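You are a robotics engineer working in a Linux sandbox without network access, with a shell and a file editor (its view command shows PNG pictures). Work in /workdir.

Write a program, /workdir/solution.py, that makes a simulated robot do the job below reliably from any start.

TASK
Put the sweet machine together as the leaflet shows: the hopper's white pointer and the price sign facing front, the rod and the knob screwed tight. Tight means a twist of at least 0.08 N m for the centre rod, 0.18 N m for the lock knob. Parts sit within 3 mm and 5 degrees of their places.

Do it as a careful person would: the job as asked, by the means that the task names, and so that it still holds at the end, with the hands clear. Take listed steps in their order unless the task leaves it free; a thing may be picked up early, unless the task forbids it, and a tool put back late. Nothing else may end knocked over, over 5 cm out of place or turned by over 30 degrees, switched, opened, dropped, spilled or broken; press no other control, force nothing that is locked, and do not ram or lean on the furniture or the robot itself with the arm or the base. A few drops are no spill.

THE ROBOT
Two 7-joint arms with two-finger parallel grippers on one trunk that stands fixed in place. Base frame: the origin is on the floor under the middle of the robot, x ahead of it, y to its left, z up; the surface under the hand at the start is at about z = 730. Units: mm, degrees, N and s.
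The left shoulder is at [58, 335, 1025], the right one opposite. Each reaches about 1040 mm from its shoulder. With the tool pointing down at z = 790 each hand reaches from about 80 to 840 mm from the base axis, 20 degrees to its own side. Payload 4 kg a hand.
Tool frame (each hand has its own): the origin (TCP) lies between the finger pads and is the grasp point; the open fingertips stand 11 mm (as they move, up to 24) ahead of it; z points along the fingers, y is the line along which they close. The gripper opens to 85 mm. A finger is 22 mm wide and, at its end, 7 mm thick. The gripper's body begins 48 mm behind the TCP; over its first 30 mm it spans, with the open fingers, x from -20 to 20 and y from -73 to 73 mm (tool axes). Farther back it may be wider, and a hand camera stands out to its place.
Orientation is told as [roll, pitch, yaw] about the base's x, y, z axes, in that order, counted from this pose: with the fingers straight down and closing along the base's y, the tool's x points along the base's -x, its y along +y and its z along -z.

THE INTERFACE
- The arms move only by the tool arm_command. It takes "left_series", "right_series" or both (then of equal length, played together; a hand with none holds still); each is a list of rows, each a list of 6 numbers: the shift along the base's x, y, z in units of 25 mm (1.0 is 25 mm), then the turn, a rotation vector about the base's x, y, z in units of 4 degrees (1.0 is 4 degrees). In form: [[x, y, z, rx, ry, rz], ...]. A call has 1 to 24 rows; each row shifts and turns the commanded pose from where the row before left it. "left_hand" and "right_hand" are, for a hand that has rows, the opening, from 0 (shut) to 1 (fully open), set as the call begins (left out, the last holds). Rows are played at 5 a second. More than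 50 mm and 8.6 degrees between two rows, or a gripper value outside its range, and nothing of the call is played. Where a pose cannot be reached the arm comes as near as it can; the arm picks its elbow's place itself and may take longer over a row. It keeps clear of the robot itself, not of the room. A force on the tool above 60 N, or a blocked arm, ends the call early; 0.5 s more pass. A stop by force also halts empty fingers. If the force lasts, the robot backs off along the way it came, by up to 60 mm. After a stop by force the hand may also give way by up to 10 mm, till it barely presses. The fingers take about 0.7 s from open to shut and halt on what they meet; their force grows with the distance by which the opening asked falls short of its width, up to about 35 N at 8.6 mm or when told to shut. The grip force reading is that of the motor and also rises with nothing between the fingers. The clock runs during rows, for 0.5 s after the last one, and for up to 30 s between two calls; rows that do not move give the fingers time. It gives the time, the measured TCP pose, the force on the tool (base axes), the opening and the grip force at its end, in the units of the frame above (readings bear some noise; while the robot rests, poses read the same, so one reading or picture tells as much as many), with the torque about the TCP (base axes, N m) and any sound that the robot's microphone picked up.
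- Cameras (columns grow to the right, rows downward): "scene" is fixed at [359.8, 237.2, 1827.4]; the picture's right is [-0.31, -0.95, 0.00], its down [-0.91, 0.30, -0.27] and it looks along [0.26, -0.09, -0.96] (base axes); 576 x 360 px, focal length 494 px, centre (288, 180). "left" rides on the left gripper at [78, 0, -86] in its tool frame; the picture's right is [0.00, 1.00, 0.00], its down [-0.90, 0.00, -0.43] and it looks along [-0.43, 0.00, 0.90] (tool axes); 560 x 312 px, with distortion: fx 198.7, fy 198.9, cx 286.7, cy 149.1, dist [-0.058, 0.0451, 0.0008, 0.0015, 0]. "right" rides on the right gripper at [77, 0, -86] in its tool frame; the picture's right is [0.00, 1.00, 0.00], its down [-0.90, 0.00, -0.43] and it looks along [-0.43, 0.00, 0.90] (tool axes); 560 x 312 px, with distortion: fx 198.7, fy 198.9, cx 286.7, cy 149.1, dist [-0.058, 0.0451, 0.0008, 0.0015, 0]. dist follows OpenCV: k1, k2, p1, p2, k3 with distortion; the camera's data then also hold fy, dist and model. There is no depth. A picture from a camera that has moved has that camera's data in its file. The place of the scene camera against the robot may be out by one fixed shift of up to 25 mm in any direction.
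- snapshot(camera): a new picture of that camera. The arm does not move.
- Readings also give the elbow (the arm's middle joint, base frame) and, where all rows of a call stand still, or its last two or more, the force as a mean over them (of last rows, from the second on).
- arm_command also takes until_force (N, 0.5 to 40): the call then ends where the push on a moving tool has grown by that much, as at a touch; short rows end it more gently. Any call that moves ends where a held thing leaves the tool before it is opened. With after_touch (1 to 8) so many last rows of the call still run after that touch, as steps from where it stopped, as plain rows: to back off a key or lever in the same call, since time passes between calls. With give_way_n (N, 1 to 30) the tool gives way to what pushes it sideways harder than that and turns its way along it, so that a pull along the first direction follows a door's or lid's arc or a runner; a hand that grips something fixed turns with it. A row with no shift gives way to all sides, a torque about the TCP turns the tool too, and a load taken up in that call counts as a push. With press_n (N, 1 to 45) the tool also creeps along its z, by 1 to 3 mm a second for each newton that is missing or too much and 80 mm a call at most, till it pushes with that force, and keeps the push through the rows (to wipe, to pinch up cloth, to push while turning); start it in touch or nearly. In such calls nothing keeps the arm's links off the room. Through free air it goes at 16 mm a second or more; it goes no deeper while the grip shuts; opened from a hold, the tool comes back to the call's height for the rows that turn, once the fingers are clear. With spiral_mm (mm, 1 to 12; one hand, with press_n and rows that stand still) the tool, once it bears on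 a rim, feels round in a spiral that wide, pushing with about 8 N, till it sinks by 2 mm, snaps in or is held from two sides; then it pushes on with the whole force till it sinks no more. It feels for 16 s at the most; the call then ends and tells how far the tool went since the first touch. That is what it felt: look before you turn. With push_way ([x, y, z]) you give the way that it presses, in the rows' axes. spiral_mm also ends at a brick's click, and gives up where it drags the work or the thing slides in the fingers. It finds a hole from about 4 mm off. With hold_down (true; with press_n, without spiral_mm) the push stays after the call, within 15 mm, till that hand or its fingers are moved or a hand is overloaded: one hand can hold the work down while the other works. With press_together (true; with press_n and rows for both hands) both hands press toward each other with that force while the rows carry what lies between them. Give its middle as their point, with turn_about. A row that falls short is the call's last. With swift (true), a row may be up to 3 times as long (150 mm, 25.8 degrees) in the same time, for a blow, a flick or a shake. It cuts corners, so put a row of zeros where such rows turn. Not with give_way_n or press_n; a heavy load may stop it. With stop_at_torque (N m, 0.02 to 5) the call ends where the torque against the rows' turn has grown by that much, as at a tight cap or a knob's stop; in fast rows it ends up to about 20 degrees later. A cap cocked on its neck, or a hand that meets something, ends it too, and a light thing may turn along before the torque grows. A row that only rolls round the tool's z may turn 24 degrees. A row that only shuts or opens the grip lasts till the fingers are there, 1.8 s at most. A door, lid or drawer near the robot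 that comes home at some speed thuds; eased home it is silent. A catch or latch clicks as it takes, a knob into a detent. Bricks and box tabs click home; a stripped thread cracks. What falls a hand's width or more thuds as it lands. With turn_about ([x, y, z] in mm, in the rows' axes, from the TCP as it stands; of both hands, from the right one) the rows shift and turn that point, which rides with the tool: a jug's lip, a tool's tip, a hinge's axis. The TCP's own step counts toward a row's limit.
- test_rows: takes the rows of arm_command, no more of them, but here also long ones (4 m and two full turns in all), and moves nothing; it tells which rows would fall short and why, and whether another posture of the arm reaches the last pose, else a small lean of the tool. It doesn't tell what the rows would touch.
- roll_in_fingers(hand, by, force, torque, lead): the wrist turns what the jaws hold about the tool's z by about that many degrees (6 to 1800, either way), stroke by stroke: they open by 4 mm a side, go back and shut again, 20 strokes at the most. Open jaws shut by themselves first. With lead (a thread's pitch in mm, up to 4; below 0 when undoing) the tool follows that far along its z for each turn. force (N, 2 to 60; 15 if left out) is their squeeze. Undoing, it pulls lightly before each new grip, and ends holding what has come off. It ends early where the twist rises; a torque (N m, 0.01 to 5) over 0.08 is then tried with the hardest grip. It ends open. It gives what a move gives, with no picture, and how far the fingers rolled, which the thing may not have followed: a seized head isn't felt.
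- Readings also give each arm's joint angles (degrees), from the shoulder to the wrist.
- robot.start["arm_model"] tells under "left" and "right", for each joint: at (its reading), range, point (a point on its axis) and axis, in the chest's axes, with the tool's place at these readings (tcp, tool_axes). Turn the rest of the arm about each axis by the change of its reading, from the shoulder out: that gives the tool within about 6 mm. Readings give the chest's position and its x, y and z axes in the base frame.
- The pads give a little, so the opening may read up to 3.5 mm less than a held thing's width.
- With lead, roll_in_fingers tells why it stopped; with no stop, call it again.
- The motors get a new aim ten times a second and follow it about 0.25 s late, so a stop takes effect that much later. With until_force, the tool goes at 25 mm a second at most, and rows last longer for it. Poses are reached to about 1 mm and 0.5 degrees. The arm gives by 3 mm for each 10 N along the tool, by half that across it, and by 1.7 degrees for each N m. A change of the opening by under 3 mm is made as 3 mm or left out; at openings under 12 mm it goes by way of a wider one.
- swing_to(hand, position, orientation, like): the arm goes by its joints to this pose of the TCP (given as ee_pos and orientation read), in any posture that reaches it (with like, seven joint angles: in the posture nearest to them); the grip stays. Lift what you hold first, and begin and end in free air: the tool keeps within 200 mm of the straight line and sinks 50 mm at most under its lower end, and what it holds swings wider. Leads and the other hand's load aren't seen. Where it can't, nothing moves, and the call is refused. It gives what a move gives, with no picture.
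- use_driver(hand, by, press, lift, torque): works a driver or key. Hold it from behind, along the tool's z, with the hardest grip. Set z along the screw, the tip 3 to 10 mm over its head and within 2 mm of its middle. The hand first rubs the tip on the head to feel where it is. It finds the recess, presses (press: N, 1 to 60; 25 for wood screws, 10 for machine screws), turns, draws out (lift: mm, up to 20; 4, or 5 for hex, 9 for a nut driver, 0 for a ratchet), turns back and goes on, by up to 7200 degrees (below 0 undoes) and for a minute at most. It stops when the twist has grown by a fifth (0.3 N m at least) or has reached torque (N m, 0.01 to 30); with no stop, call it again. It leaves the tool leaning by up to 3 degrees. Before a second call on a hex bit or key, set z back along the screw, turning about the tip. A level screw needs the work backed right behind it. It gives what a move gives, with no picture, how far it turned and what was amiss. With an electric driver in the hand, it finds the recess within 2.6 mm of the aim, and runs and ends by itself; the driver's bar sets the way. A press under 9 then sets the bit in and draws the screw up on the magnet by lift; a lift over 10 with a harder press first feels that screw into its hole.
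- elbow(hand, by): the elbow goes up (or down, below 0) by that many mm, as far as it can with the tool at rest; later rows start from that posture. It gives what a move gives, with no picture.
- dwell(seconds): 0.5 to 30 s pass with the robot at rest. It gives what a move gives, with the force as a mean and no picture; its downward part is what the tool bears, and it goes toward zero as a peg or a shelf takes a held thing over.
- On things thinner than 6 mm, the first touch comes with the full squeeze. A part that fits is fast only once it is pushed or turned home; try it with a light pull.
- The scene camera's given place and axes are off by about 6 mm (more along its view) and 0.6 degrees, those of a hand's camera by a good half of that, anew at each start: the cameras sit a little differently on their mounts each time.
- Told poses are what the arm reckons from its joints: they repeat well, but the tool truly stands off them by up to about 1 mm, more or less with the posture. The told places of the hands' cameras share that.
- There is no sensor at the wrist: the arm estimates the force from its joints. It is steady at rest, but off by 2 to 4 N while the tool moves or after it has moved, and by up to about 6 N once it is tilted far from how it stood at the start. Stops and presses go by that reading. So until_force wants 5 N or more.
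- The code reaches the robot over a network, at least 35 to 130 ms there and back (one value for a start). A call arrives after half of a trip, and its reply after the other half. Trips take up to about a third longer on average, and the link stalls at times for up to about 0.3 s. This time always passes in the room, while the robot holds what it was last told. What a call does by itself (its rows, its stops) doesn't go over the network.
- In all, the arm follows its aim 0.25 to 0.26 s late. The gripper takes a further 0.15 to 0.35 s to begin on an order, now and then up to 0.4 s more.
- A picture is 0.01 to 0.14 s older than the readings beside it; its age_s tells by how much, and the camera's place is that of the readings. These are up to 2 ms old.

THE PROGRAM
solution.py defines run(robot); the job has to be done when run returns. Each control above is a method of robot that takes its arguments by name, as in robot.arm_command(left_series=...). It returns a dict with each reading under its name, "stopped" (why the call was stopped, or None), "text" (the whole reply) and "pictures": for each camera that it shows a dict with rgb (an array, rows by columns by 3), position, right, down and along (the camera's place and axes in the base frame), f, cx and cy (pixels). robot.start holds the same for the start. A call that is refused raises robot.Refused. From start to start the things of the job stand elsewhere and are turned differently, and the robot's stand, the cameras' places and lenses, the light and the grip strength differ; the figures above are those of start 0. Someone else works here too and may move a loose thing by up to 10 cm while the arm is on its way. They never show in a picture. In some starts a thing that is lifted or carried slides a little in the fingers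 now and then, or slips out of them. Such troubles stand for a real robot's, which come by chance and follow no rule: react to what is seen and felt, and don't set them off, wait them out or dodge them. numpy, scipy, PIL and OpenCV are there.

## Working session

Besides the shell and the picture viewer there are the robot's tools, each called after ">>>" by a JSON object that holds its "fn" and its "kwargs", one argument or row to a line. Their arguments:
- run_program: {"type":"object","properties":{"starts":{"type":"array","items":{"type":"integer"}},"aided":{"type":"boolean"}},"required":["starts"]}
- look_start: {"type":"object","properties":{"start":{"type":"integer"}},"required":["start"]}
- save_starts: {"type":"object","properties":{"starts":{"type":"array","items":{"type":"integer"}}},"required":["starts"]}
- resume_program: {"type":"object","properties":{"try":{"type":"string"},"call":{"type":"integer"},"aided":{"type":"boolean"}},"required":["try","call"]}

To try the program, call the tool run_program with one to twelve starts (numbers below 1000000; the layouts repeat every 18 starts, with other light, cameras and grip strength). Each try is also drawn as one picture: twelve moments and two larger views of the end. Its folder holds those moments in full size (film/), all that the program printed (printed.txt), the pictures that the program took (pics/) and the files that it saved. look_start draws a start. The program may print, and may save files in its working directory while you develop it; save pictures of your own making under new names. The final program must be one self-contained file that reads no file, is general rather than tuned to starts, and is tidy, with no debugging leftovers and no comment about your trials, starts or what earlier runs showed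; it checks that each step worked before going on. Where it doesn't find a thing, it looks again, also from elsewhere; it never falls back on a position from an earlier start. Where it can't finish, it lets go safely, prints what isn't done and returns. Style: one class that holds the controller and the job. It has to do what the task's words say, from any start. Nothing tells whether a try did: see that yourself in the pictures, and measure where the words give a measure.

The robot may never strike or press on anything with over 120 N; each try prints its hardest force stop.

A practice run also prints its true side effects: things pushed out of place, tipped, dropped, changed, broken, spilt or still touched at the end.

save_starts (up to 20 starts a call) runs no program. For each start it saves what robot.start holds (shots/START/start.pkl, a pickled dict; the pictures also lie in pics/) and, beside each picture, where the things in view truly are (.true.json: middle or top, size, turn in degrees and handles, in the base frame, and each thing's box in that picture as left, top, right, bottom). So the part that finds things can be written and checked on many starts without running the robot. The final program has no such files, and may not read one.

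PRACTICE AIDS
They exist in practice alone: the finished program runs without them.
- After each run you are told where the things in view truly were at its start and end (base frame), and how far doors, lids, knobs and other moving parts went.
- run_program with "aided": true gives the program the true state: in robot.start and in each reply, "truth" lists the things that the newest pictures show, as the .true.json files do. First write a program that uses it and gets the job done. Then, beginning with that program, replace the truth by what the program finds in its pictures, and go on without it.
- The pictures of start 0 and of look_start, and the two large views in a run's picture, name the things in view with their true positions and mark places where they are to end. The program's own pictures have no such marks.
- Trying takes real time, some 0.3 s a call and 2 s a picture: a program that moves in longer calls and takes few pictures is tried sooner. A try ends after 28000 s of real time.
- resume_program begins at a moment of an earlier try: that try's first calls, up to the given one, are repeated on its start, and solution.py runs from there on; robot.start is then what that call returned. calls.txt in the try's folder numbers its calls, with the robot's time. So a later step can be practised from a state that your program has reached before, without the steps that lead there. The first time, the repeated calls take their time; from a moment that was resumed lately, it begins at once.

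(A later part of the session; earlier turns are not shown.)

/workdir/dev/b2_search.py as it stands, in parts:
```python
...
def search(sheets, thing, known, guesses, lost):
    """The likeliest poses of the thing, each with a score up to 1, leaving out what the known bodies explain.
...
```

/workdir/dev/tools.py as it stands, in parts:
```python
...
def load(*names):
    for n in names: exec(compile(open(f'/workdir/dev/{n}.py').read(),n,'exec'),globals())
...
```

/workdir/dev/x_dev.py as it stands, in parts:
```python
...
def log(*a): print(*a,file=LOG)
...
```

```bash
cd /workdir; sed -n 421,809p dev/g_ctl.py
```

```text
        """Finds how the part lies in the fingers and where the machine is, with the other hand's help if need be.

        Afresh, it has to hang free.
        """
        held, part = self.held, self.parts[self.held.name]
        carried = [self.look_aside(held.hand)] if afresh else []
        views, tool = [self.look(held.hand)], self.tool(held.hand)
        if helped:
            front = -0.4 * self.poses["base"][:3, 1]
            views += self.look_from(other_hand(held.hand), apply(tool @ held.offset, part.body.middle),
                                    [front + tool[:3, 1], front - tool[:3, 1]], 230, (-45, -35, -25))
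        cover = [(gripper_shape(round(self.opening(held.hand))), tool)]
        pose, share = self.measure(held.name, tool @ held.offset, views, tool, (3, 0.7, 3, 1.5, 4, 2.5),
                                   SLIDES if afresh or not part.slim else SLIDES[:1], cover, carried)
        if share < 0.38 and not helped:
            return self.measure_held(afresh, True)
        if share < 0.22:
            raise Trouble("it does not lie in the fingers as it should")
        held.offset = inverse(tool) @ pose
        return self.mind_badge(held.name, pose, views, cover) if helped else None

    def review_grip(self):
        """Finds how the part lies in the fingers, away from the machine."""
        held, view = self.held, self.look(self.held.hand)
        seen, _ = fit_part([(view, self.parts[held.name].body, ())], [np.eye(4)], view.tool @ held.offset, view.tool,
                           (2, 0.7, 2, 1.5, 4, 1.5), SLIDES)
        held.offset = inverse(view.tool) @ seen

    def inland(self, point):
        """How far the point lies within the table's known part."""
        return cv2.pointPolygonTest(self.table, point[:2].tolist(), True)

    def free_spots(self, name, near):
        """Places well on the table with room for this part: two near the point, more in the middle."""
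        grid = np.array(list(itertools.product(range(250, 850, 15), range(-600, 600, 15), [TABLE + 4])), float)
        body = self.parts[name].body
        radius = norm((body.high - body.low)[:2]) / 2
        inside = np.array([self.inland(point) for point in grid]) - 0.6 * radius
        free = np.min([distance(other.solids, apply(inverse(pose), grid)) for other, pose in self.placed(name)], 0)
        free -= radius
        worth = np.where((free > 15) & (inside > 0), np.minimum(free, 70) + np.minimum(inside, 80) / 2, -np.inf)
        spots = []
        for centre in [near[:2]] * 2 + [(520, -50)] * 4:
            best = np.argmax(worth - norm(grid[:, :2] - centre) / 12)
            if np.isfinite(worth[best]):
                spots.append(grid[best, :2])
                worth[norm(grid - grid[best]) < 100] = -np.inf
        return spots

    # ------------------------------------------------------------ handling parts

    def take(self, name, step):
        """Takes the part from where it lies, or from the other hand."""
        hand, grasp, giver, cover = step.hand, step.grasp, self.held, []
        if giver:
            self.bring(step.meeting)
            self.review_grip()
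            pose, self.working = self.held_pose(), hand
            cover = [(gripper_shape(round(giver.width)), self.tool(giver.hand))]
        else:
            self.use(hand)
            pose = self.poses[name]
        self.travel(hand, pose @ step.approach @ shift(z=-STANDOFF), 85)
        if not giver:
            self.missing[name] = self.poses.pop(name)
        views = [self.look(hand)]
        pose = self.confirm(name, pose, views, cover)
        self.grip(hand, grasp.opening)
        self.glide(hand, pose @ step.approach @ shift(z=-25), step=4, until_force=10)
        pose = self.confirm(name, pose, views + [self.look(hand)], cover)
        self.ghosts += [] if giver else [(name, pose)]
        self.close_on(hand, pose @ step.approach, grasp)
        if giver:
            self.let_go(-STANDOFF * self.tool(giver.hand)[:3, 2])
        else:
            del self.missing[name], self.ghosts[-1]
        self.held = Record(name=name, hand=hand, grasp=grasp, offset=inverse(grasp.pose), origin=None if giver else pose,
                           width=self.opening(hand), troubles=0)
        if not giver and not self.lift_out(25):
            raise Trouble("it does not come free")

    def close_on(self, hand, target, grasp):
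        """Brings the open fingers gently to the target and shuts them on the part."""
        self.settle(hand, target @ shift(z=-25), 0.7, 2)
        self.glide(hand, target, step=2, until_force=8)
        self.rest(hand)
        if norm(difference(self.tool(hand), target)[:3]) > 3 + grasp.slack:
            raise Trouble("the fingers meet something")
        self.settle(hand, target, 0.7, 2)
        if not max(grasp.width - 4.5, 1) < self.grip(hand, grasp.width - 13) < grasp.width + 4:
            raise Trouble("the fingers miss it")

    def over_seat(self, name, pose):
        """How high the part is over its seat; endless if it is not in line with that."""
        x, y, z = apply(inverse(self.poses["base"] @ self.parts[name].seat), pose[:3, 3])
        return z if np.hypot(x, y) < 12 and z > -6 else np.inf

    def threaded(self):
        return self.parts[self.held.name].screwed and self.over_seat(self.held.name, self.held_pose()) < 4.5

    def lift_out(self, force):
        """Lifts the held part free of the table or the machine, unless it is screwed on. Tells whether that worked."""
        hand, pose = self.held.hand, self.held_pose()
        inside = self.parts[self.held.name].entry + HOVER - self.over_seat(self.held.name, pose)
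        rise = max(inside, 5) if np.isfinite(inside) else LIFT
        return self.threaded() or not self.glide(hand, shift(z=rise) @ self.aims[hand], step=4, until_force=force)

    def holding(self):
        return abs(self.opening(self.held.hand) - self.held.width) < min(3, self.held.width / 2)

    def bring(self, pose):
        """Carries the held part to a pose: up first, and away from the table's edge, then across."""
        hand, target = self.held.hand, pose @ inverse(self.held.offset)
        self.use(hand)
        here = self.aims[hand]
        if target[2, 3] > here[2, 3]:
            inward = unit(self.table.mean((0, 1)) - here[:2, 3]) * np.clip(70 - self.inland(here[:2, 3]), 0, 50)
            self.travel(hand, within_reach(self.arms[hand], shift(*inward, target[2, 3] - here[2, 3]) @ here, 722))
        self.travel(hand, target)
        if not self.holding():
            raise Trouble("it slipped from the fingers")

    def let_go(self, way):
        """Opens the fingers and draws them away by a shift in the base's axes."""
        hand, opening = self.held.hand, self.held.grasp.opening
        self.held = None
        self.grip(hand, opening)
        self.glide(hand, shift(*way) @ self.aims[hand], step=5, until_force=15)

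    def put_down(self, pose):
        """Sets the held part on the table, or feels it back into the block."""
        held, chances = self.held, first_chances(0, 0, (1, 1, 0.1))
        self.bring(shift(z=30) @ pose)
        self.review_grip()
        for _ in range(12 if self.parts[held.name].berths else 1):
            x, y, _ = likeliest(chances, False)
            goal = shift(x, y) @ pose @ inverse(held.offset)
            self.glide(held.hand, shift(z=22) @ goal, step=5, until_force=8)
            if self.lower(held.hand, goal, 6.0) < 8:
                break
            chances = after_miss(chances, (x, y, 0), False)
        self.poses[held.name] = pose
        self.let_go(-50 * goal[:3, 2])

    def put_back(self):
        """Returns the held part to where it was taken; one from the other hand goes to a free spot."""
        held, part, pose = self.held, self.parts[self.held.name], self.held.origin
        spots = self.free_spots(held.name, self.held_pose()[:2, 3])
        choices = [[self.poses["block"] @ berth for berth in part.berths if "block" in self.poses]] + [
            [shift(*spot) @ turn("z", angle) @ rest for spot in spots for angle in ALL_ROUND for rest in rests]
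            for rests in (part.stands + part.rests + part.tumbles, [lying(part.body, DOWN @ held.offset)])]
        for poses in filter(None, choices):
            if pose is None:
                pose = spare_place(self.arms[held.hand], self.load(held.hand), poses, self.placed())
        if pose is None:
            raise Trouble("there is no place for it")
        self.put_down(pose)
        self.missing[held.name] = self.poses.pop(held.name)
        self.ghosts.append((held.name, pose))

    def put_in(self, step):
        name, hand = self.held.name, self.held.hand
        part = self.parts[name]
        seat = inverse(self.poses["base"]) @ step.target
        again = self.threaded()
        if not again:
            self.bring(shift(z=part.entry + HOVER) @ step.target)
            self.insert(seat, step.drop)
        if part.screwed:
            self.screw(hand, again)
        self.missing[name] = self.poses["base"] @ seat
        self.let_go((max(part.entry - step.drop, 25) + HOVER) * UP)
        self.check(name, seat, step.drop)

    def insert(self, seat, drop):
        """Lowers the held part to its seat, or drop over it. Where it catches, it is lifted and tried a little aside."""
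        held, hand, part = self.held, self.held.hand, self.parts[self.held.name]
        keyed, foot = part.period > 1, part.body.corners[part.body.corners[:, 2] < 3]
        self.measure_held(True, part.slim)
        angle = heading((inverse(self.poses["base"] @ seat) @ self.tool(hand))[:2, 0])
        centre = 0.7 * apply(inverse(seat), self.seated[part.host][:3, 3]) * [1, 1, 0] if part.host else 0
        chances = first_chances(centre, angle, (1.5, 0.8, 0.8 if keyed else 0.1))
        caught, home = part.entry + 1, drop + 2.0 if drop else part.leeway
        if part.screwed:
            aside = shift(*4.5 * unit(self.tool(hand)[:2, 1])) @ self.poses["base"] @ seat @ inverse(held.offset)
            self.settle(hand, shift(z=part.entry + 6) @ aside)
            caught = self.lower(hand, aside, 0.0)
            home = caught - 2.3
            self.glide(hand, shift(z=4) @ self.aims[hand])
        for peck in range(28):
            x, y, yaw = likeliest(chances, keyed)
            frame, offset = self.poses["base"] @ seat, held.offset
            goal = frame @ shift(x, y) @ turn("z", yaw) @ inverse(offset)
            self.settle(hand, shift(z=caught + 3) @ goal, tries=2)
            left = self.lower(hand, goal, 0.5 - drop if drop else 3.0) - 0.05 * peck
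            if not self.holding():
                raise Trouble("it slipped from the fingers")
            reached = inverse(frame) @ self.tool(hand)
            if left < home and not part.screwed:
                self.measure_held()
                heights = apply(reached @ held.offset, foot)[:, 2]
                pushed_up = (heights - apply(reached @ offset, foot)[:, 2]).max()
                left = min(left + max(pushed_up - 0.7, 0), heights.max() - 0.5)
            if left < home:
                return
            tried = difference(np.eye(4), reached @ offset)[[0, 1, 5]]
            if keyed and left < min(caught, part.entry) - 8:
                chances = first_chances(tried, angle, (0.7, 0.6, 1.5))
            chances, caught = after_miss(chances, tried, keyed), left + 0.05 * peck
            self.glide(hand, shift(z=3.5) @ self.aims[hand])
            if peck % 5 == 1 and not part.screwed:
                afresh = peck % 10 == 6 and caught > part.entry - 8 and self.lift_out(12)
                self.measure_held(afresh, peck % 10 == 6)
        held.troubles += 1
        raise Trouble("it does not go in")

    def swing_of(self, hand, axis):
        """The turns about the axis, from the tool's pose, between which the hand can go; a multiple of 60 apart."""
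        tool, load, obstacles = self.tool(hand), gripper_shape(50), self.placed()
        ends = []
        for way in (-10, 10):
            angle = 0
            while abs(angle) < 300:
                pose = about(axis, angle + way) @ tool
                if strain(self.arms[hand], pose) > 2.6 or room([(load, shift(z=8) @ pose)], obstacles, 5.0) < 3:
                    break
                angle += way
            ends.append(angle)
        stroke = min((ends[1] - ends[0]) // 60 * 60, 240)
        if not stroke:
            raise Trouble("no room to turn")
        first = np.clip(stroke / 2, ends[0] + stroke, ends[1])
        return first, first - stroke

    def turn_hand(self, hand, start, axis, angles, sink=0.0, step=8.0, **options):
        """Turns the tool, from its start pose, between two angles about the upright axis."""
        count = max(1, int(np.ceil(abs(angles[1] - angles[0]) / step)))
        poses = [shift(z=-sink * share) @ about(axis, angles[0] + (angles[1] - angles[0]) * share) @ start
                 for share in np.arange(1, count + 1) / count]
        return self.play(hand, poses, **options)

    def screw(self, hand, again):
        """Turns the held part down its thread, stroke by stroke, till it stands fast in the fingers or has to."""
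        part, start, width = self.parts[self.held.name], self.tool(hand), self.opening(hand)
        axis = (start @ self.held.offset)[:3, 3]
        first, last = self.swing_of(hand, axis)
        height = self.over_seat(self.held.name, self.held_pose())
        angle, turned, twists = 0, THREAD - 360 * max(height, 1) / PITCH if again else 0, []
        while turned < THREAD + 1400:
            if angle == last:
                self.grip(hand, width + 12)
                self.turn_hand(hand, start, axis, (last, first), step=20, swift=True)
                self.rest(hand)
                self.settle(hand, about(axis, first) @ start, 1.0)
                self.grip(hand, 0)
                if not self.holding():
                    raise Trouble("it is not on its thread")
                angle = first
            step = min(angle - last, 20 if turned > THREAD - 600 else 120)
            sink = step / 360 * PITCH * (turned < THREAD + 180)
            jammed = self.turn_hand(hand, start, axis, (angle, angle - step), sink, stop_at_torque=0.7)
            if jammed and turned < THREAD - 360:
                raise Trouble("it jams on its thread")
            start, angle, turned = shift(z=-sink) @ start, angle - step, turned + step
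            if turned > THREAD - 600:
                twists.append(self.state[hand + "_moment"][2])
            spread = part.flats and turned > THREAD - 360 and self.opening(hand) > width + 0.8
            slipping = turned > THREAD + 420 and np.mean(twists[-12:]) > np.mean(twists[:12]) + 0.1
            if jammed or spread or slipping:
                return

    def check(self, name, seat, drop=0.0):
        """Looks whether the part that was let go sits in its seat; looks from more sides before saying no."""
        part, hand = self.parts[name], self.working
        views = [self.look(hand)]
        for sides in ([(0, -1)], [(1, -0.3), (-1, -0.3)] + [(0.5, 1)] * bool(part.badge)):
            expected = self.poses[name] = self.poses["base"] @ seat
            for side in sides:
                views += self.look_from(hand, apply(expected, part.body.middle), [self.poses["base"][:3, :2] @ side],
                                        200, (-20, -10, 0))
            del self.poses[name]
            pose, share = self.measure(name, expected, views, expected, (1, 1, 2, 2, 2, 2),
                                       MISFITS + [(0, 0, height, 0, 0, 0) for height in np.arange(18, drop + 4, 6)])
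            twin = self.truer_twin(name, pose, views)
            pose = pose if twin is None else pose @ twin
            error = difference(*(there @ shift(*part.body.middle) for there in (self.poses["base"] @ seat, pose)))
            sits = share > 0.3 and norm(error[:3]) < 2.8 and norm(error[3:5]) < 3.8 and abs(error[5]) < 4.5
            if sits and (not part.badge or badge_shown(views, part, pose, self.placed(name)) > 0.05):
                break
        if share > 0.3:
            self.poses[name] = pose
            del self.missing[name]
        if not sits:
            raise Trouble("it does not sit right")
        self.seated[name] = inverse(self.poses["base"]) @ self.poses.pop(name)

    # ------------------------------------------------------------ the job

    def get_clear(self, keep=True):
        """After a trouble: draws the hands away. A part that is still held is kept, once, or else put back."""
        for hand in sorted(set(HANDS) - self.parked, key=self.laden):
            self.rest(hand)
            if self.laden(hand):
                self.held.troubles += 1
                with contextlib.suppress(Trouble):
                    if self.holding() and not self.threaded() and self.lift_out(12):
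                        if keep and self.held.troubles < 2:
                            return
                        self.put_back()
                self.rest(hand)
            if self.laden(hand):
                if self.holding() and not self.threaded():
                    with contextlib.suppress(Trouble):
                        self.glide(hand, shift(z=TABLE - self.aims[hand][2, 3]) @ self.aims[hand], 4, until_force=6)
                self.missing[self.held.name], self.held = self.held_pose(), None
            self.grip(hand, self.opening(hand) + 14)
            self.glide(hand, self.aims[hand] @ shift(z=-60), step=5, until_force=15)
            raised = shift(z=max(TABLE + 250 - self.aims[hand][2, 3], 20)) @ self.aims[hand]
            self.glide(hand, within_reach(self.arms[hand], raised), step=20)

    def next_step(self, name):
        """Finds whatever is missing, and plans what to do next with the part."""
        if "base" in self.missing:
            self.relocate_base()
        for thing in SEARCH_ORDER:
            if thing in self.missing:
                self.relocate(thing)
        part, pose = self.parts[name], self.held_pose() if self.held else self.poses[name]
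        return plan(self.arms, part, pose, self.poses["base"] @ part.seat, self.free_spots(name, pose[:2, 3]),
                    self.placed(name), self.held)

    def mount(self, name):
        troubles = 0
        for _ in range(40):
            try:
                step = self.next_step(name)
                if step is None:
                    if not self.held and self.over_seat(name, self.poses[name]) < 5:
                        self.doubtful.append(name)
                        self.seated[name] = inverse(self.poses["base"]) @ self.poses.pop(name)
                        return
                    if not self.held:
                        self.ghosts.append((name, self.poses[name]))
                        self.missing[name] = self.poses.pop(name)
                    raise Trouble("there is no way to go on with it")
                if self.held and self.threaded():
                    step = Record(grasp=None, final=True, target=self.poses["base"] @ self.parts[name].seat, drop=0.0)
                if step.grasp:
                    self.take(name, step)
                elif step.final:
                    self.put_in(step)
                    return
                else:
                    self.put_down(step.target)
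            except Trouble as trouble:
                troubles += 1
                if troubles > 10:
                    break
                print(f"{name}: {trouble}; trying again")
                self.get_clear()
        raise LookupError(f"the {name} cannot be mounted")

    def recheck(self, name):
        """Looks again at a part that only stands in its place, and mounts it anew if it has shifted."""
        self.missing[name] = self.poses["base"] @ self.seated.pop(name)
        try:
            self.check(name, self.parts[name].seat)
        except Trouble as trouble:
            print(f"{name}: {trouble}; trying again")
            self.mount(name)

    def assemble(self):
        try:
            self.survey()
            for name in self.parts:
                self.mount(name)
            for name in ("catch dish", "price sign"):
                self.recheck(name)
            print("The sweet machine is together.")
        except (Trouble, LookupError) as trouble:
            print(f"Stopped: {trouble}. Not mounted:", ", ".join(name for name in self.parts if name not in self.seated))
            with contextlib.suppress(Trouble):
                self.get_clear(keep=False)
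        if self.doubtful:
            print("Out of reach, and perhaps not quite in place:", ", ".join(self.doubtful))
        try:
            self.park(self.working)
        except Trouble as trouble:
            print("The hand is not parked:", trouble)
```

```bash
cd /workdir; cat dev/x_dev.py dev/x_drop.py dev/x_run.py dev/tools.py; cat tmp/l.sh tmp/ed.py
```

```text
import pickle, os, time, inspect, traceback
LOG=open('log.txt','w',buffering=1)
def log(*a): print(*a,file=LOG)
def r1(a): return np.round(a,1).tolist()
TN={'sweet machine base':'base','parts block':'block'}
class Dev(Assembler):
    def __init__(s, robot):
        s.ncall=0; s.T={}; s.npic=0; s.pecks={}
        Assembler.__init__(s,robot)
        s.take_truth(robot.start)
    def take_truth(s,r):
        for t in r.get('truth') or []: s.T[TN.get(t['name'],t['name'])]=t
    def call(s,control,**a):
        r=Assembler.call(s,control,**a); s.ncall+=1
        if control=='snapshot': s.take_truth(r)
        h=a.get('hand') or a.get('camera') or ('left' if 'left_series' in a else 'right')
        extra={k:v for k,v in r.items() if not k.startswith(('left_','right_','chest')) and k not in('text','pictures','truth','t','stopped','taken') and 'joints allow' not in k}
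        opts={k:(round(v,2) if isinstance(v,float) else v) for k,v in a.items() if not k.endswith('series')}
        if control not in('snapshot','dwell'):
            log(f"   #{s.ncall} t={s.state['t']} {h[0]} {control[:5]} n={len(a.get(h+'_series',[]))} {opts or ''} -> {s.state[h+'_ee_pos']} F{s.state[h+'_contact_force']} M{s.state[h+'_moment']} o={s.state[h+'_opening']} q={[int(x) for x in s.state[h+'_joint angles']]} {(r['stopped'] or '')[:70]} {({k:v for k,v in extra.items() if not k.startswith('stop')}) or ''}")
        return r
    def view_in(s,reply,hand):
        v=Assembler.view_in(s,reply,hand)
        fr=[f.function for f in inspect.stack(0)[1:8] if f.function not in('look','<listcomp>','wrapped','run','assemble','mount')]
        pic=dict(reply['pictures'][hand]); pic.update(cam=hand,tag='<'.join(dict.fromkeys(fr))+' '+getattr(s,'cur',''),truth=reply.get('truth'),state={k:v for k,v in s.state.items() if k not in('pictures','text','truth','arm_model')},
            poses=dict(s.poses),seated=dict(s.seated),held=s.held and dict(vars(s.held),grasp=None),call=s.ncall,cams={h:c.error.copy() for h,c in s.cameras.items()})
        with open(f'shots{s.npic//50:02d}.pkl','ab') as f: pickle.dump(pic,f)
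        log('  PIC',s.npic,hand,pic['tag']); s.npic+=1
        return v
    def err(s,n,pose):
        if n not in s.T or pose is None: return ''
        t=s.T[n]; b=s.things[n].body; mid=np.array([30.7,-25.4,75]) if n=='base' else b.middle
        return f"err {r1(apply(pose,mid)-t['centre'])} dyaw {wrap(heading(pose[:2,0])-t['yaw'],max(s.things[n].period,1e-3)):.0f} tilt {np.degrees(np.arccos(np.clip(pose[2,2],-1,1))):.0f}/{t['tilt']}"
    def rel(s,n):
        if n not in s.T or 'base' not in s.T: return ''
        t=s.T[n]; p=s.parts[n]; b=s.T['base']; B=shift(*b['centre'])@turn('z',b['yaw'])@shift(-30.7,25.4,-75)
        return f"TRUE off {r1(apply(inverse(B@p.seat),t['centre'])-p.body.middle)} yaw {wrap(t['yaw']-b['yaw']):.0f} tilt {t['tilt']}"
    def calibrate(s,views):
        log('COARSE',s.err('base',s.poses['base'])); Assembler.calibrate(s,views); log('CAL',s.err('base',s.poses['base']),[r1(c.error) for c in s.cameras.values()])
    def candidates(s,name,sheets):
        f=Assembler.candidates(s,name,sheets)
        log('  CAND',name,[(round(float(sc),2),np.int32(apply(p,s.things[name].body.middle)).tolist(),round(float(np.degrees(np.arccos(np.clip(p[2,2],-1,1)))))) for sc,p in f[:4]]); return f
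    def decide(s,name,*a):
        s.cur=name; ok=Assembler.decide(s,name,*a); e=s.err(name,s.poses.get(name)); log('DECIDE',name,ok,e); return ok
    def relocate(s,name,*a):
        s.cur=name
        try: Assembler.relocate(s,name,*a)
        finally: t=s.T.get(name,{}); print('  found',name,*np.int32(t.get('centre',[])),s.err(name,s.poses.get(name)))
    def confirm(s,name,pose,*a):
        log('  CONFIRM< ',name,s.err(name,pose)); p=Assembler.confirm(s,name,pose,*a); log('  CONFIRM',name,s.err(name,p)); return p
    def take(s,name,c):
        s.cur=name; log('PLAN',name,c.hand,'legs',c.legs,'HANDOVER' if s.held else '','w',c.grasp.width,'call',s.ncall); Assembler.take(s,name,c)
        if s.inject: s.inject(name)
    inject=None
    def review_grip(s):
        o=s.held.offset; Assembler.review_grip(s); log('  REVIEW',r1(difference(np.eye(4),s.held.offset@inverse(o))),s.err(s.held.name,s.held_pose()))
    def machine_in(s,*a):
        b,sh=Assembler.machine_in(s,*a); log(f'  MACHINE {sh:.2f}',s.err('base',b)); return b,sh
    def measure(s,name,pose,views,pivot,*a):
        p,sh=Assembler.measure(s,name,pose,views,pivot,*a)
        log(f'  MEASURE {name} {sh:.2f} step',r1(difference(np.eye(4),inverse(pivot)@p@inverse(pose)@pivot)),s.err(name,p),'| seen off',r1(difference(s.parts[name].seat@shift(*s.parts[name].body.middle),inverse(s.poses['base'])@p@shift(*s.parts[name].body.middle))),s.rel(name)); return p,sh
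    def lower(s,hand,goal,beyond=3.0):
        left=Assembler.lower(s,hand,goal,beyond); n=s.held.name; s.pecks[n]=s.pecks.get(n,0)+1
        log(f'  LOWER {n} left {left:.1f} tried',r1(difference(np.eye(4),inverse(s.poses['base']@s.parts[n].seat)@s.tool(hand)@s.held.offset)),'F',s.state[hand+'_contact_force']); return left
    def check(s,name,*a):
        try: Assembler.check(s,name,*a)
        finally: log('CHECK',name,name in s.seated,s.rel(name))
    def next_step(s,name):
        r=Assembler.next_step(s,name)
        if r is None:
            s.nfail=getattr(s,'nfail',0)+1; log('NOPLAN',name,s.nfail)
            pickle.dump(dict(name=name,poses=s.poses,seated=s.seated,table=s.table,held=s.held,pose=s.held_pose() if s.held else s.poses[name],arms=s.arms),open(f'noplan{s.nfail}.pkl','wb'))
        return r
    def get_clear(s,**k):
        log('TROUBLE',traceback.format_exc().strip().split('\n')[-1]); Assembler.get_clear(s,**k)
_fit=refine
def refine(views,body,pose,blockers,*a,**k):
    r=_fit(views,body,pose,blockers,*a,**k)
    if not k: log(f'    refine {len(views)} {r[1]:.2f}',r1(difference(pose@shift(*body.middle),r[0]@shift(*body.middle))))
    return r
_badge=badge_shown
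def badge_shown(*a):
    r=_badge(*a); log(f'    badge {r:.2f}'); return r


class Enough(LookupError): pass
NAMES=list(catalogue())
SETS={0:(NAMES[:5],NAMES[:5]),1:(NAMES[5:10],NAMES[5:10]),2:(['hopper','large ring']+NAMES[9:],NAMES[10:]),
      3:(['price sign','centre rod','lock knob'],['price sign','centre rod','lock knob'])}
class Dropper(Dev):
    def __init__(s,robot):
        Dev.__init__(s,robot); n=s.start_no=int(os.getcwd().split('start')[-1]); s.rng=np.random.default_rng(n); s.dropped=set(); s.broken=False
        s.todo,s.which=SETS[n//1000%10]; s.tilt=[(0,25),(70,120)][n//10000%10]; s.count=0
    def inject(s,name):
        if name in s.dropped or s.held.origin is None or name not in s.which: return
        s.dropped.add(name); h=s.held.hand; rng=s.rng
        for _ in range(200):
            up=rng.uniform(40,150); tilt=rng.uniform(*s.tilt); az=rng.uniform(0,360)
            t=shift(z=up)@s.aims[h]
            if s.tilt[0]>0: t[:2,3]=s.free_spots(name,t[:2,3])[rng.integers(3)]; t[2,3]=TABLE+rng.uniform(90,150)
            else: t[:2,3]+=unit(s.table.mean((0,1))-t[:2,3])*np.clip(70-s.inland(t[:2,3]),0,50)*up/200
            t[:3,:3]=(turn('z',az)@turn('x',tilt)@turn('z',-az)@t)[:3,:3]
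            if strain(s.arms[h],t)<3 and room([(b,t@o) for b,o in s.load(h)]+[(LIMB,t@shift(z=-470))],s.obstacles(h),20)>=20: break
        else: return
        s.travel(h,t); s.rest(h); log('INJECT',name,round(up),round(tilt))
        w=s.held.width; s.grip(h,w+15); s.call('dwell',seconds=1); s.grip(h,max(w-14,0))
        raise Trouble('DROP')
    def put_in(s,step):
        if not s.broken: return Dev.put_in(s,step)
        s.held.origin=None; n=s.held.name; s.put_back(); s.poses[n]=s.missing.pop(n)
    def get_clear(s,**k):
        s.count+=1; Dev.get_clear(s,**k)
        if s.count>5 and not k: raise Enough('too many troubles')
    def mount(s,name):
        if name not in s.todo: return
        s.count=0
        try: Dev.mount(s,name)
        except LookupError as e:
            print('FAILED',name,e); s.broken=name not in('catch dish','price sign','dosing wheel','stirrer','small ring','coin box','domed lid'); s.get_clear(keep=False); s.missing.pop(name,None)
    def recheck(s,name): pass
def run(robot):
    np.set_printoptions(suppress=True); cv2.setNumThreads(1)
    d=Dropper(robot); d.assemble(); print('pecks',{k[:7]:v for k,v in d.pecks.items() if v>2},'pics',d.npic,'cpu',round(time.process_time()))


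def run(robot):
    np.set_printoptions(suppress=True); cv2.setNumThreads(1)
    d=Dev(robot); d.assemble(); print('pecks',{k[:7]:v for k,v in d.pecks.items() if v>2},'pics',d.npic,'cpu',round(time.process_time()))
import pickle,sys,os
sys.path.insert(0,'/workdir/dev')
from mont import mont
def load(*names):
    for n in names: exec(compile(open(f'/workdir/dev/{n}.py').read(),n,'exec'),globals())
load('a_geom','b_vision')
def tool_pose(state,h):
    T=shift(*state[h+'_ee_pos']); T[:3,:3]=Rotation.from_euler('xyz',state[h+'_orientation'],degrees=True).as_matrix(); return T@DOWN
def shots(run):
    S=[]
    import glob
    for path in sorted(glob.glob(f'/workdir/runs/{run}/shots*.pkl')):
      with open(path,'rb') as f:
        while True:
            try: x=pickle.load(f)
            except EOFError: break
            S+=x if isinstance(x,list) else [x]
    return S
def views(run,cams=None,only=None):
    S=shots(run)
    cams=cams if cams is not None else {h:Record(error=np.zeros(7)) for h in('left','right','scene')}
    V=[]
    for s in S:
        if only and not s['tag'].startswith(only): continue
        v=make_view(s,cams[s['cam']],tool_pose(s['state'],s['cam']),s['state'][s['cam']+'_opening']); v.tag=s['tag']; v.rgb=s['rgb']; v.truth={t['name']:t for t in s['truth'] or []}; v.hand=s['cam']; v.state=s['state']; v.shot=s
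        if s['cam']!='scene':
            v.tool=tool_pose(s['state'],s['cam']); v.opening=s['state'][s['cam']+'_opening']
            if 'gripper_shape' in globals(): v.gripper=gripper_shape(round(v.opening))
        V.append(v)
    return V,cams
def overlay(v,items,sc=4,pad=12,crop=True,gamma=0.75,size=None):
    px=[project(v,apply(p,visible_edges(v,b,p,bl)[0])) for b,p,bl in items]
    allp=np.vstack(px)
    im=(255*(v.rgb[:,:,::-1]/255.)**gamma).astype(np.uint8)
    lo=np.zeros(2,int); hi=np.array(im.shape[1::-1])
    if crop and len(allp):
        lo=np.maximum(allp.min(0)-pad,0).astype(int); hi=np.minimum(allp.max(0)+pad,hi).astype(int)
    if size: sc=size/(hi-lo).max()
    im=cv2.resize(im[lo[1]:hi[1],lo[0]:hi[0]],None,fx=sc,fy=sc,interpolation=cv2.INTER_CUBIC)
    cols=[(0,255,0),(255,0,255),(255,255,0),(0,165,255),(255,0,0),(0,0,255)]
    for k,P in enumerate(px):
        for p in ((P-lo+0.5)*sc-0.5): cv2.circle(im,(int(p[0]*8),int(p[1]*8)),8,cols[k%6],-1,cv2.LINE_AA,3)
    return im
def ortho(v,T,xr,yr,res=4,grid=10,gamma=0.75):
    X,Y=np.meshgrid(np.arange(xr[0],xr[1],1/res),np.arange(yr[1],yr[0],-1/res))
    px=project(v,apply(T,np.stack([X,Y,0*X],-1))).astype('f4')
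    im=cv2.remap(v.rgb[:,:,::-1].copy(),px,None,cv2.INTER_CUBIC)
    im=(255*(np.clip(im,0,255)/255)**gamma).astype(np.uint8)
    if grid:
        for x in range(int(np.ceil(xr[0]/grid))*grid,int(xr[1]),grid):
            cv2.putText(im,str(x),(int((x-xr[0])*res)-8,10),0,0.33,(255,0,0),1)
            for y in range(int(np.ceil(yr[0]/grid))*grid,int(yr[1]),grid):
                cv2.drawMarker(im,(int((x-xr[0])*res),int((yr[1]-y)*res)),(0,255,0),cv2.MARKER_CROSS,5)
        for y in range(int(np.ceil(yr[0]/grid))*grid,int(yr[1]),grid): cv2.putText(im,str(y),(0,int((yr[1]-y)*res)+4),0,0.33,(255,0,0),1)
    return im
RUNS16=[f'016_start{s}' for s in (0,2,3,4,5,7,8,9,11,13,16,17)]
def bodies_all():
    P=catalogue(); B={n:p.body for n,p in P.items()}; B.update(base=base_shape(),block=block_shape()); return P,B
TN={'base':'sweet machine base','block':'parts block'}
def tpose(truth,n,B):
    t=truth[TN.get(n,n)]; b=B[n]; tilt=t['tilt']
    if n=='chute plate' and tilt==90: tilt=-90
    if n=='chute plate' and tilt==38: tilt=40.3
    return shift(*t['centre'])@turn('z',t['yaw'])@turn('x',tilt)@shift(*-{'base':np.array([30.7,-25.4,75])}.get(n,b.middle))
def start_truth(run):
    import json
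    s=int(run.split('start')[1])%18; T={}
    for c in ['scene','left','right']:
        for t in json.load(open(f'/workdir/shots/{s}/pics/000_{c}.true.json'))['things']: T[t['name']]=t
    return T
np.set_printoptions(suppress=True,precision=2,linewidth=170); cv2.setNumThreads(1)
def full(): load('b2_search','c_grip','d_parts','e_plan','g_ctl')
_cat=[]
def revive(s):
    """an Assembler and the view of a shot"""
    if not _cat: _cat.append(catalogue()); _cat.append(fixtures()|_cat[0]); _cat.append(pickle.load(open('/workdir/shots/0/start.pkl','rb'))['arm_model'])
    a=Assembler.__new__(Assembler); a.parts,a.things=_cat[:2]; a.state=s['state']; a.poses=dict(s['poses']); a.seated=dict(s['seated']); a.missing={}
    a.held=s['held'] and Record(**s['held']); a.cameras={h:Record(error=e) for h,e in s['cams'].items()}
    a.arms={h:make_arm(_cat[2][h],a.state['chest position']) for h in HANDS}; a.aims={h:a.tool(h) for h in HANDS}
    v=make_view(s,a.cameras[s['cam']],a.tool(s['cam']),a.opening(s['cam'])); v.rgb=s['rgb']; v.truth={t['name']:t for t in s['truth'] or []}; v.tag=s['tag']
    return a,v
def label(im,t): cv2.putText(im,t,(3,12),0,0.45,(0,255,255),1); return im
#!/bin/bash
# usage: l.sh run from-pattern nlines [all]
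f=runs/$1/log.txt; n=$(grep -n -m1 -E "$2" $f | cut -d: -f1)
if [ -z "$4" ]; then tail -n +$n $f | grep -v "^   #" | grep -v -E "refine|badge|CONFIRM" ; else tail -n +$n $f; fi | head -$3 | sed -E 's/, /,/g; s/ dyaw -?0//; s/ tilt [01]\/0//; s/<run_path>.Trouble//' | cut -c1-${W:-200}
def sub(path,a,b,cnt=1):
    s=open(path).read(); assert a in s,(path,a); open(path,'w').write(s.replace(a,b) if cnt==0 else s.replace(a,b,cnt))
def between(path,a,b,new):
    s=open(path).read(); i=s.index(a); j=s.index(b,i+1) if b else len(s); open(path,'w').write(s[:i]+new+s[j:])
```

```bash
cd /workdir; ls runs | tail -30; for r in runs/021_*; do echo $r; grep -n -E "TROUBLE" $r/log.txt | cut -c1-110 | awk -F'TROUBLE' '{print $2}' | sort | uniq -c | sort -rn | head -5; done; python3 - <<'E'
import json,glob
for s in range(18):
    T={}
    for c in ['scene','left','right']:
        for t in json.load(open(f'/workdir/shots/{s}/pics/000_{c}.true.json'))['things']: T[t['name']]=t
    print(s, T['price sign']['yaw']-T['parts block']['yaw'], T['price sign']['tilt'], end=' | ')
E
```

```text
016_start17
016_start2
016_start3
016_start4
016_start5
016_start7
016_start8
016_start9
017_start0
017_start2
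017_start4
017_start9
018_start0
018_start1
018_start2
018_start3
018_start5
018_start9
019_start1
019_start3
019_start5
019_start9
020_start4
020_start7
021_start10000
021_start11009
021_start11014
021_start12001
021_start12008
021_start13010
runs/021_start10000
     14  <run_path>.Trouble: there is no way to go on with it
     12  <run_path>.Trouble: the left hand does not get there
      5  <run_path>.Enough: too many troubles
      4  <run_path>.Trouble: DROP
runs/021_start11009
     12  <run_path>.Trouble: the right hand does not get there
      2  <run_path>.Trouble: DROP
      2  <run_path>.Enough: too many troubles
      1  IndexError: list index out of range
runs/021_start11014
      8  <run_path>.Trouble: the right hand does not get there
      3  <run_path>.Trouble: DROP
      2  IndexError: list index out of range
      2  <run_path>.Trouble: the fingers miss it
      2  <run_path>.Enough: too many troubles
runs/021_start12001
     12  <run_path>.Trouble: the right hand does not get there
      2  <run_path>.Trouble: it slipped from the fingers
      2  <run_path>.Enough: too many troubles
      1  LookupError: the small ring is not found
      1  <run_path>.Trouble: no free way for the right hand
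runs/021_start12008
     22  <run_path>.Trouble: no free way for the left hand
      4  <run_path>.Enough: too many troubles
      1  <run_path>.Trouble: it slipped from the fingers
      1  <run_path>.Trouble: DROP
runs/021_start13010
     14  <run_path>.Trouble: there is no way to go on with it
      2  <run_path>.Trouble: DROP
      2  <run_path>.Enough: too many troubles
      1  LookupError: the lock knob is not found
0 0.0 0 | 1 0.0 0 | 2 0.0 0 | 3 0.0 0 | 4 0.0 0 | 5 0.0 0 | 6 0.0 0 | 7 0.0 0 | 8 0.0 0 | 9 0.0 0 | 10 0.0 0 | 11 0.0 0 | 12 0.0 0 | 13 0.0 0 | 14 0.0 0 | 15 0.0 0 | 16 0.0 0 | 17 0.0 0 | 
```

```bash
cd /workdir; python3 - <<'E'
import re,glob
for f in sorted(glob.glob('runs/02[01]_*/log.txt'))+sorted(glob.glob('runs/019_*/log.txt')):
    prev={}; n=0
    for line in open(f):
        m=re.search(r'#(\d+) t=\S+ (\w) (\w+) .*?-> (\[.*?\]) .*q=(\[.*?\])',line)
        if not m: continue
        q=eval(m[5]); h=m[2]
        w=q[1]<-20 or abs(q[2])>100 or abs(q[4])>120 or q[5]<-35
        if w!=prev.get(h,False):
            n+=1
            if n<7: print(f[5:-8],m[1],h,'WOUND' if w else 'ok',m[4],q)
        prev[h]=w
E
```

```text
020_start7 2583 l WOUND [360.2, -140.2, 921.2] [33, 37, -46, 128, 131, 51, -95]
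020_start7 2602 l ok [410.9, -191.4, 1029.5] [47, 29, -21, 79, 27, 50, -28]
021_start10000 139 l WOUND [565.3, -59.6, 842.4] [44, 72, 0, 120, 165, 101, -78]
021_start11009 162 r WOUND [609.4, 283.2, 878.0] [86, 81, 58, 87, -23, -37, 149]
021_start11014 259 r WOUND [716.6, -197.3, 862.5] [-38, 101, -78, 117, 3, -64, -159]
021_start12001 557 r WOUND [579.9, 269.1, 855.4] [32, 62, -7, 85, 51, -43, -138]
021_start12008 424 l WOUND [398.8, 583.7, 1325.7] [-82, 55, -102, 32, 0, 117, -113]
021_start12008 480 l ok [175.7, 304.6, 1671.1] [-107, 19, -78, 2, -78, 117, -163]
021_start12008 481 l WOUND [238.4, 88.7, 1691.1] [-171, 11, -167, 25, -55, 93, -160]
021_start12008 486 l ok [443.7, 106.4, 837.0] [-14, 70, -86, 100, 66, 80, 50]
021_start13010 451 r WOUND [420.2, -520.0, 1058.8] [100, -27, 104, 89, 26, 83, -24]
021_start13010 610 r ok [175.1, -128.2, 883.6] [126, 30, 84, 131, -28, 55, -112]
```

```bash
cd /workdir; grep -E "^   #(41[0-9]|42[0-9]|48[0-9]) |TROUBLE|INJECT" runs/021_start12008/log.txt | head -36 | sed -E 's/, /,/g; s/F\[[^]]*\] M\[[^]]*\]//' | cut -c1-190; echo; grep -E "^   #(44[0-9]|45[0-3]) " runs/021_start13010/log.txt | sed -E 's/, /,/g; s/F\[[^]]*\] M\[[^]]*\]//' | cut -c1-190; python3 -c "
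import pickle;m=pickle.load(open('shots/0/start.pkl','rb'))['arm_model'];print(m['left']['range'],m['right']['range'])"
```

```text
INJECT globe 145 71
TROUBLE <run_path>.Trouble: it slipped from the fingers
TROUBLE <run_path>.Trouble: no free way for the left hand
TROUBLE <run_path>.Trouble: no free way for the left hand
TROUBLE <run_path>.Trouble: no free way for the left hand
TROUBLE <run_path>.Trouble: no free way for the left hand
TROUBLE <run_path>.Trouble: no free way for the left hand
TROUBLE <run_path>.Enough: too many troubles
TROUBLE <run_path>.Trouble: no free way for the left hand
TROUBLE <run_path>.Trouble: no free way for the left hand
   #411 t=734.9 l arm_c n=1 {'left_hand': 1.0} -> [488.7,536.1,1216.1]  o=85.2 q=[-66,59,-83,34,0,118,-103]  
   #412 t=738.0 l arm_c n=13 {'until_force': 15} -> [483.3,564.4,1230.5]  o=85.2 q=[-69,59,-86,31,0,117,-103]  
   #413 t=739.2 l arm_c n=3  -> [453.9,525.5,1250.8]  o=85.2 q=[-77,55,-90,46,-3,109,-106]  
TROUBLE <run_path>.Trouble: no free way for the left hand
   #415 t=741.4 l arm_c n=1 {'left_hand': 1.0} -> [454.0,525.4,1250.8]  o=85.2 q=[-77,55,-90,46,-3,109,-106]  
   #416 t=743.6 l arm_c n=13 {'until_force': 15} -> [446.9,553.4,1266.6]  o=85.2 q=[-74,57,-94,35,1,117,-108]  {'left hand out of reach,approached as far as the arm can': 'row 8 (row 8: join
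   #417 t=744.4 l arm_c n=1  -> [446.5,553.9,1271.0]  o=85.2 q=[-74,57,-94,35,0,117,-108]  {'left hand out of reach,approached as far as the arm can': 'row 1 (row 1: joint 6 at its end (1 is
TROUBLE <run_path>.Trouble: no free way for the left hand
   #419 t=746.6 l arm_c n=1 {'left_hand': 1.0} -> [446.5,554.0,1270.8]  o=85.2 q=[-74,57,-94,35,0,117,-108]  
   #420 t=749.8 l arm_c n=13 {'until_force': 15} -> [438.4,583.8,1284.7]  o=85.2 q=[-77,57,-94,32,0,117,-108]  
   #421 t=751.0 l arm_c n=3  -> [413.0,540.7,1304.3]  o=85.2 q=[-84,54,-98,45,-3,109,-111]  
TROUBLE <run_path>.Trouble: no free way for the left hand
   #423 t=753.2 l arm_c n=1 {'left_hand': 1.0} -> [413.4,540.7,1304.1]  o=85.2 q=[-84,54,-98,45,-3,109,-111]  
   #424 t=756.2 l arm_c n=12 {'until_force': 15} -> [398.8,583.7,1325.7]  o=85.2 q=[-82,55,-102,32,0,117,-113]  
   #425 t=757.2 l arm_c n=2  -> [390.8,565.0,1345.0]  o=85.2 q=[-83,53,-102,34,-2,116,-115]  
TROUBLE <run_path>.Trouble: no free way for the left hand
   #427 t=759.4 l arm_c n=1 {'left_hand': 1.0} -> [390.5,565.2,1345.5]  o=85.2 q=[-83,53,-102,34,-2,116,-116]  
   #428 t=762.4 l arm_c n=12 {'until_force': 15} -> [378.0,596.5,1358.0]  o=85.2 q=[-84,55,-109,30,2,117,-118]  
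   #429 t=763.5 l arm_c n=3  -> [359.9,545.0,1378.0]  o=85.2 q=[-92,52,-112,43,-2,109,-121]  
TROUBLE <run_path>.Enough: too many troubles
TROUBLE <run_path>.Trouble: no free way for the left hand
TROUBLE <run_path>.Trouble: no free way for the left hand
TROUBLE <run_path>.Trouble: no free way for the left hand
TROUBLE <run_path>.Trouble: no free way for the left hand
TROUBLE <run_path>.Trouble: no free way for the left hand
TROUBLE <run_path>.Trouble: no free way for the left hand

   #440 t=899.2 r arm_c n=10 {'until_force': 25} -> [452.2,-182.3,796.8]  o=29.6 q=[6,37,-19,110,20,34,35]  
   #441 t=904.9 r arm_c n=21  -> [550.1,180.3,865.1]  o=29.6 q=[84,70,25,83,89,55,-80]  
   #443 t=907.3 r arm_c n=1 {'right_hand': 0.52} -> [550.2,180.1,865.1]  o=44.9 q=[85,71,26,83,89,56,-80]  {'heard': 'thud'}
   #445 t=910.2 r arm_c n=1 {'right_hand': 0.18} -> [550.2,180.0,865.2]  o=16.0 q=[85,71,26,83,89,56,-80]  
   #448 t=913.8 r arm_c n=1 {'right_hand': 0.35} -> [550.2,180.0,865.1]  o=29.9 q=[85,71,26,83,89,56,-80]  
   #449 t=916.9 r arm_c n=12 {'until_force': 15} -> [490.4,179.7,871.6]  o=29.9 q=[91,69,24,88,85,59,-80]  
   #450 t=918.8 r arm_c n=6  -> [490.1,180.1,980.0]  o=29.9 q=[91,56,25,91,85,59,-70]  
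   #451 t=923.4 r arm_c n=19  -> [420.2,-520.0,1058.8]  o=29.9 q=[100,-27,104,89,26,83,-24]  
   #452 t=925.2 r elbow n=0 {'hand': 'right','by': 200} -> [420.3,-520.2,1059.2]  o=29.9 q=[112,-17,130,89,13,79,-10]  {'right hand out of reach,approached as far as the arm can': 'row 1'}
   #453 t=926.8 r arm_c n=1 {'right_hand': 1.0} -> [420.3,-520.1,1059.0]  o=85.2 q=[112,-17,130,89,13,79,-10]  
[[-175.0, 175.0], [-126.0, 126.0], [-175.0, 175.0], [2.0, 145.0], [-175.0, 175.0], [-117.0, 117.0], [-175.0, 175.0]] [[-175.0, 175.0], [-126.0, 126.0], [-175.0, 175.0], [2.0, 145.0], [-175.0, 175.0], [-117.0, 117.0], [-175.0, 175.0]]
```

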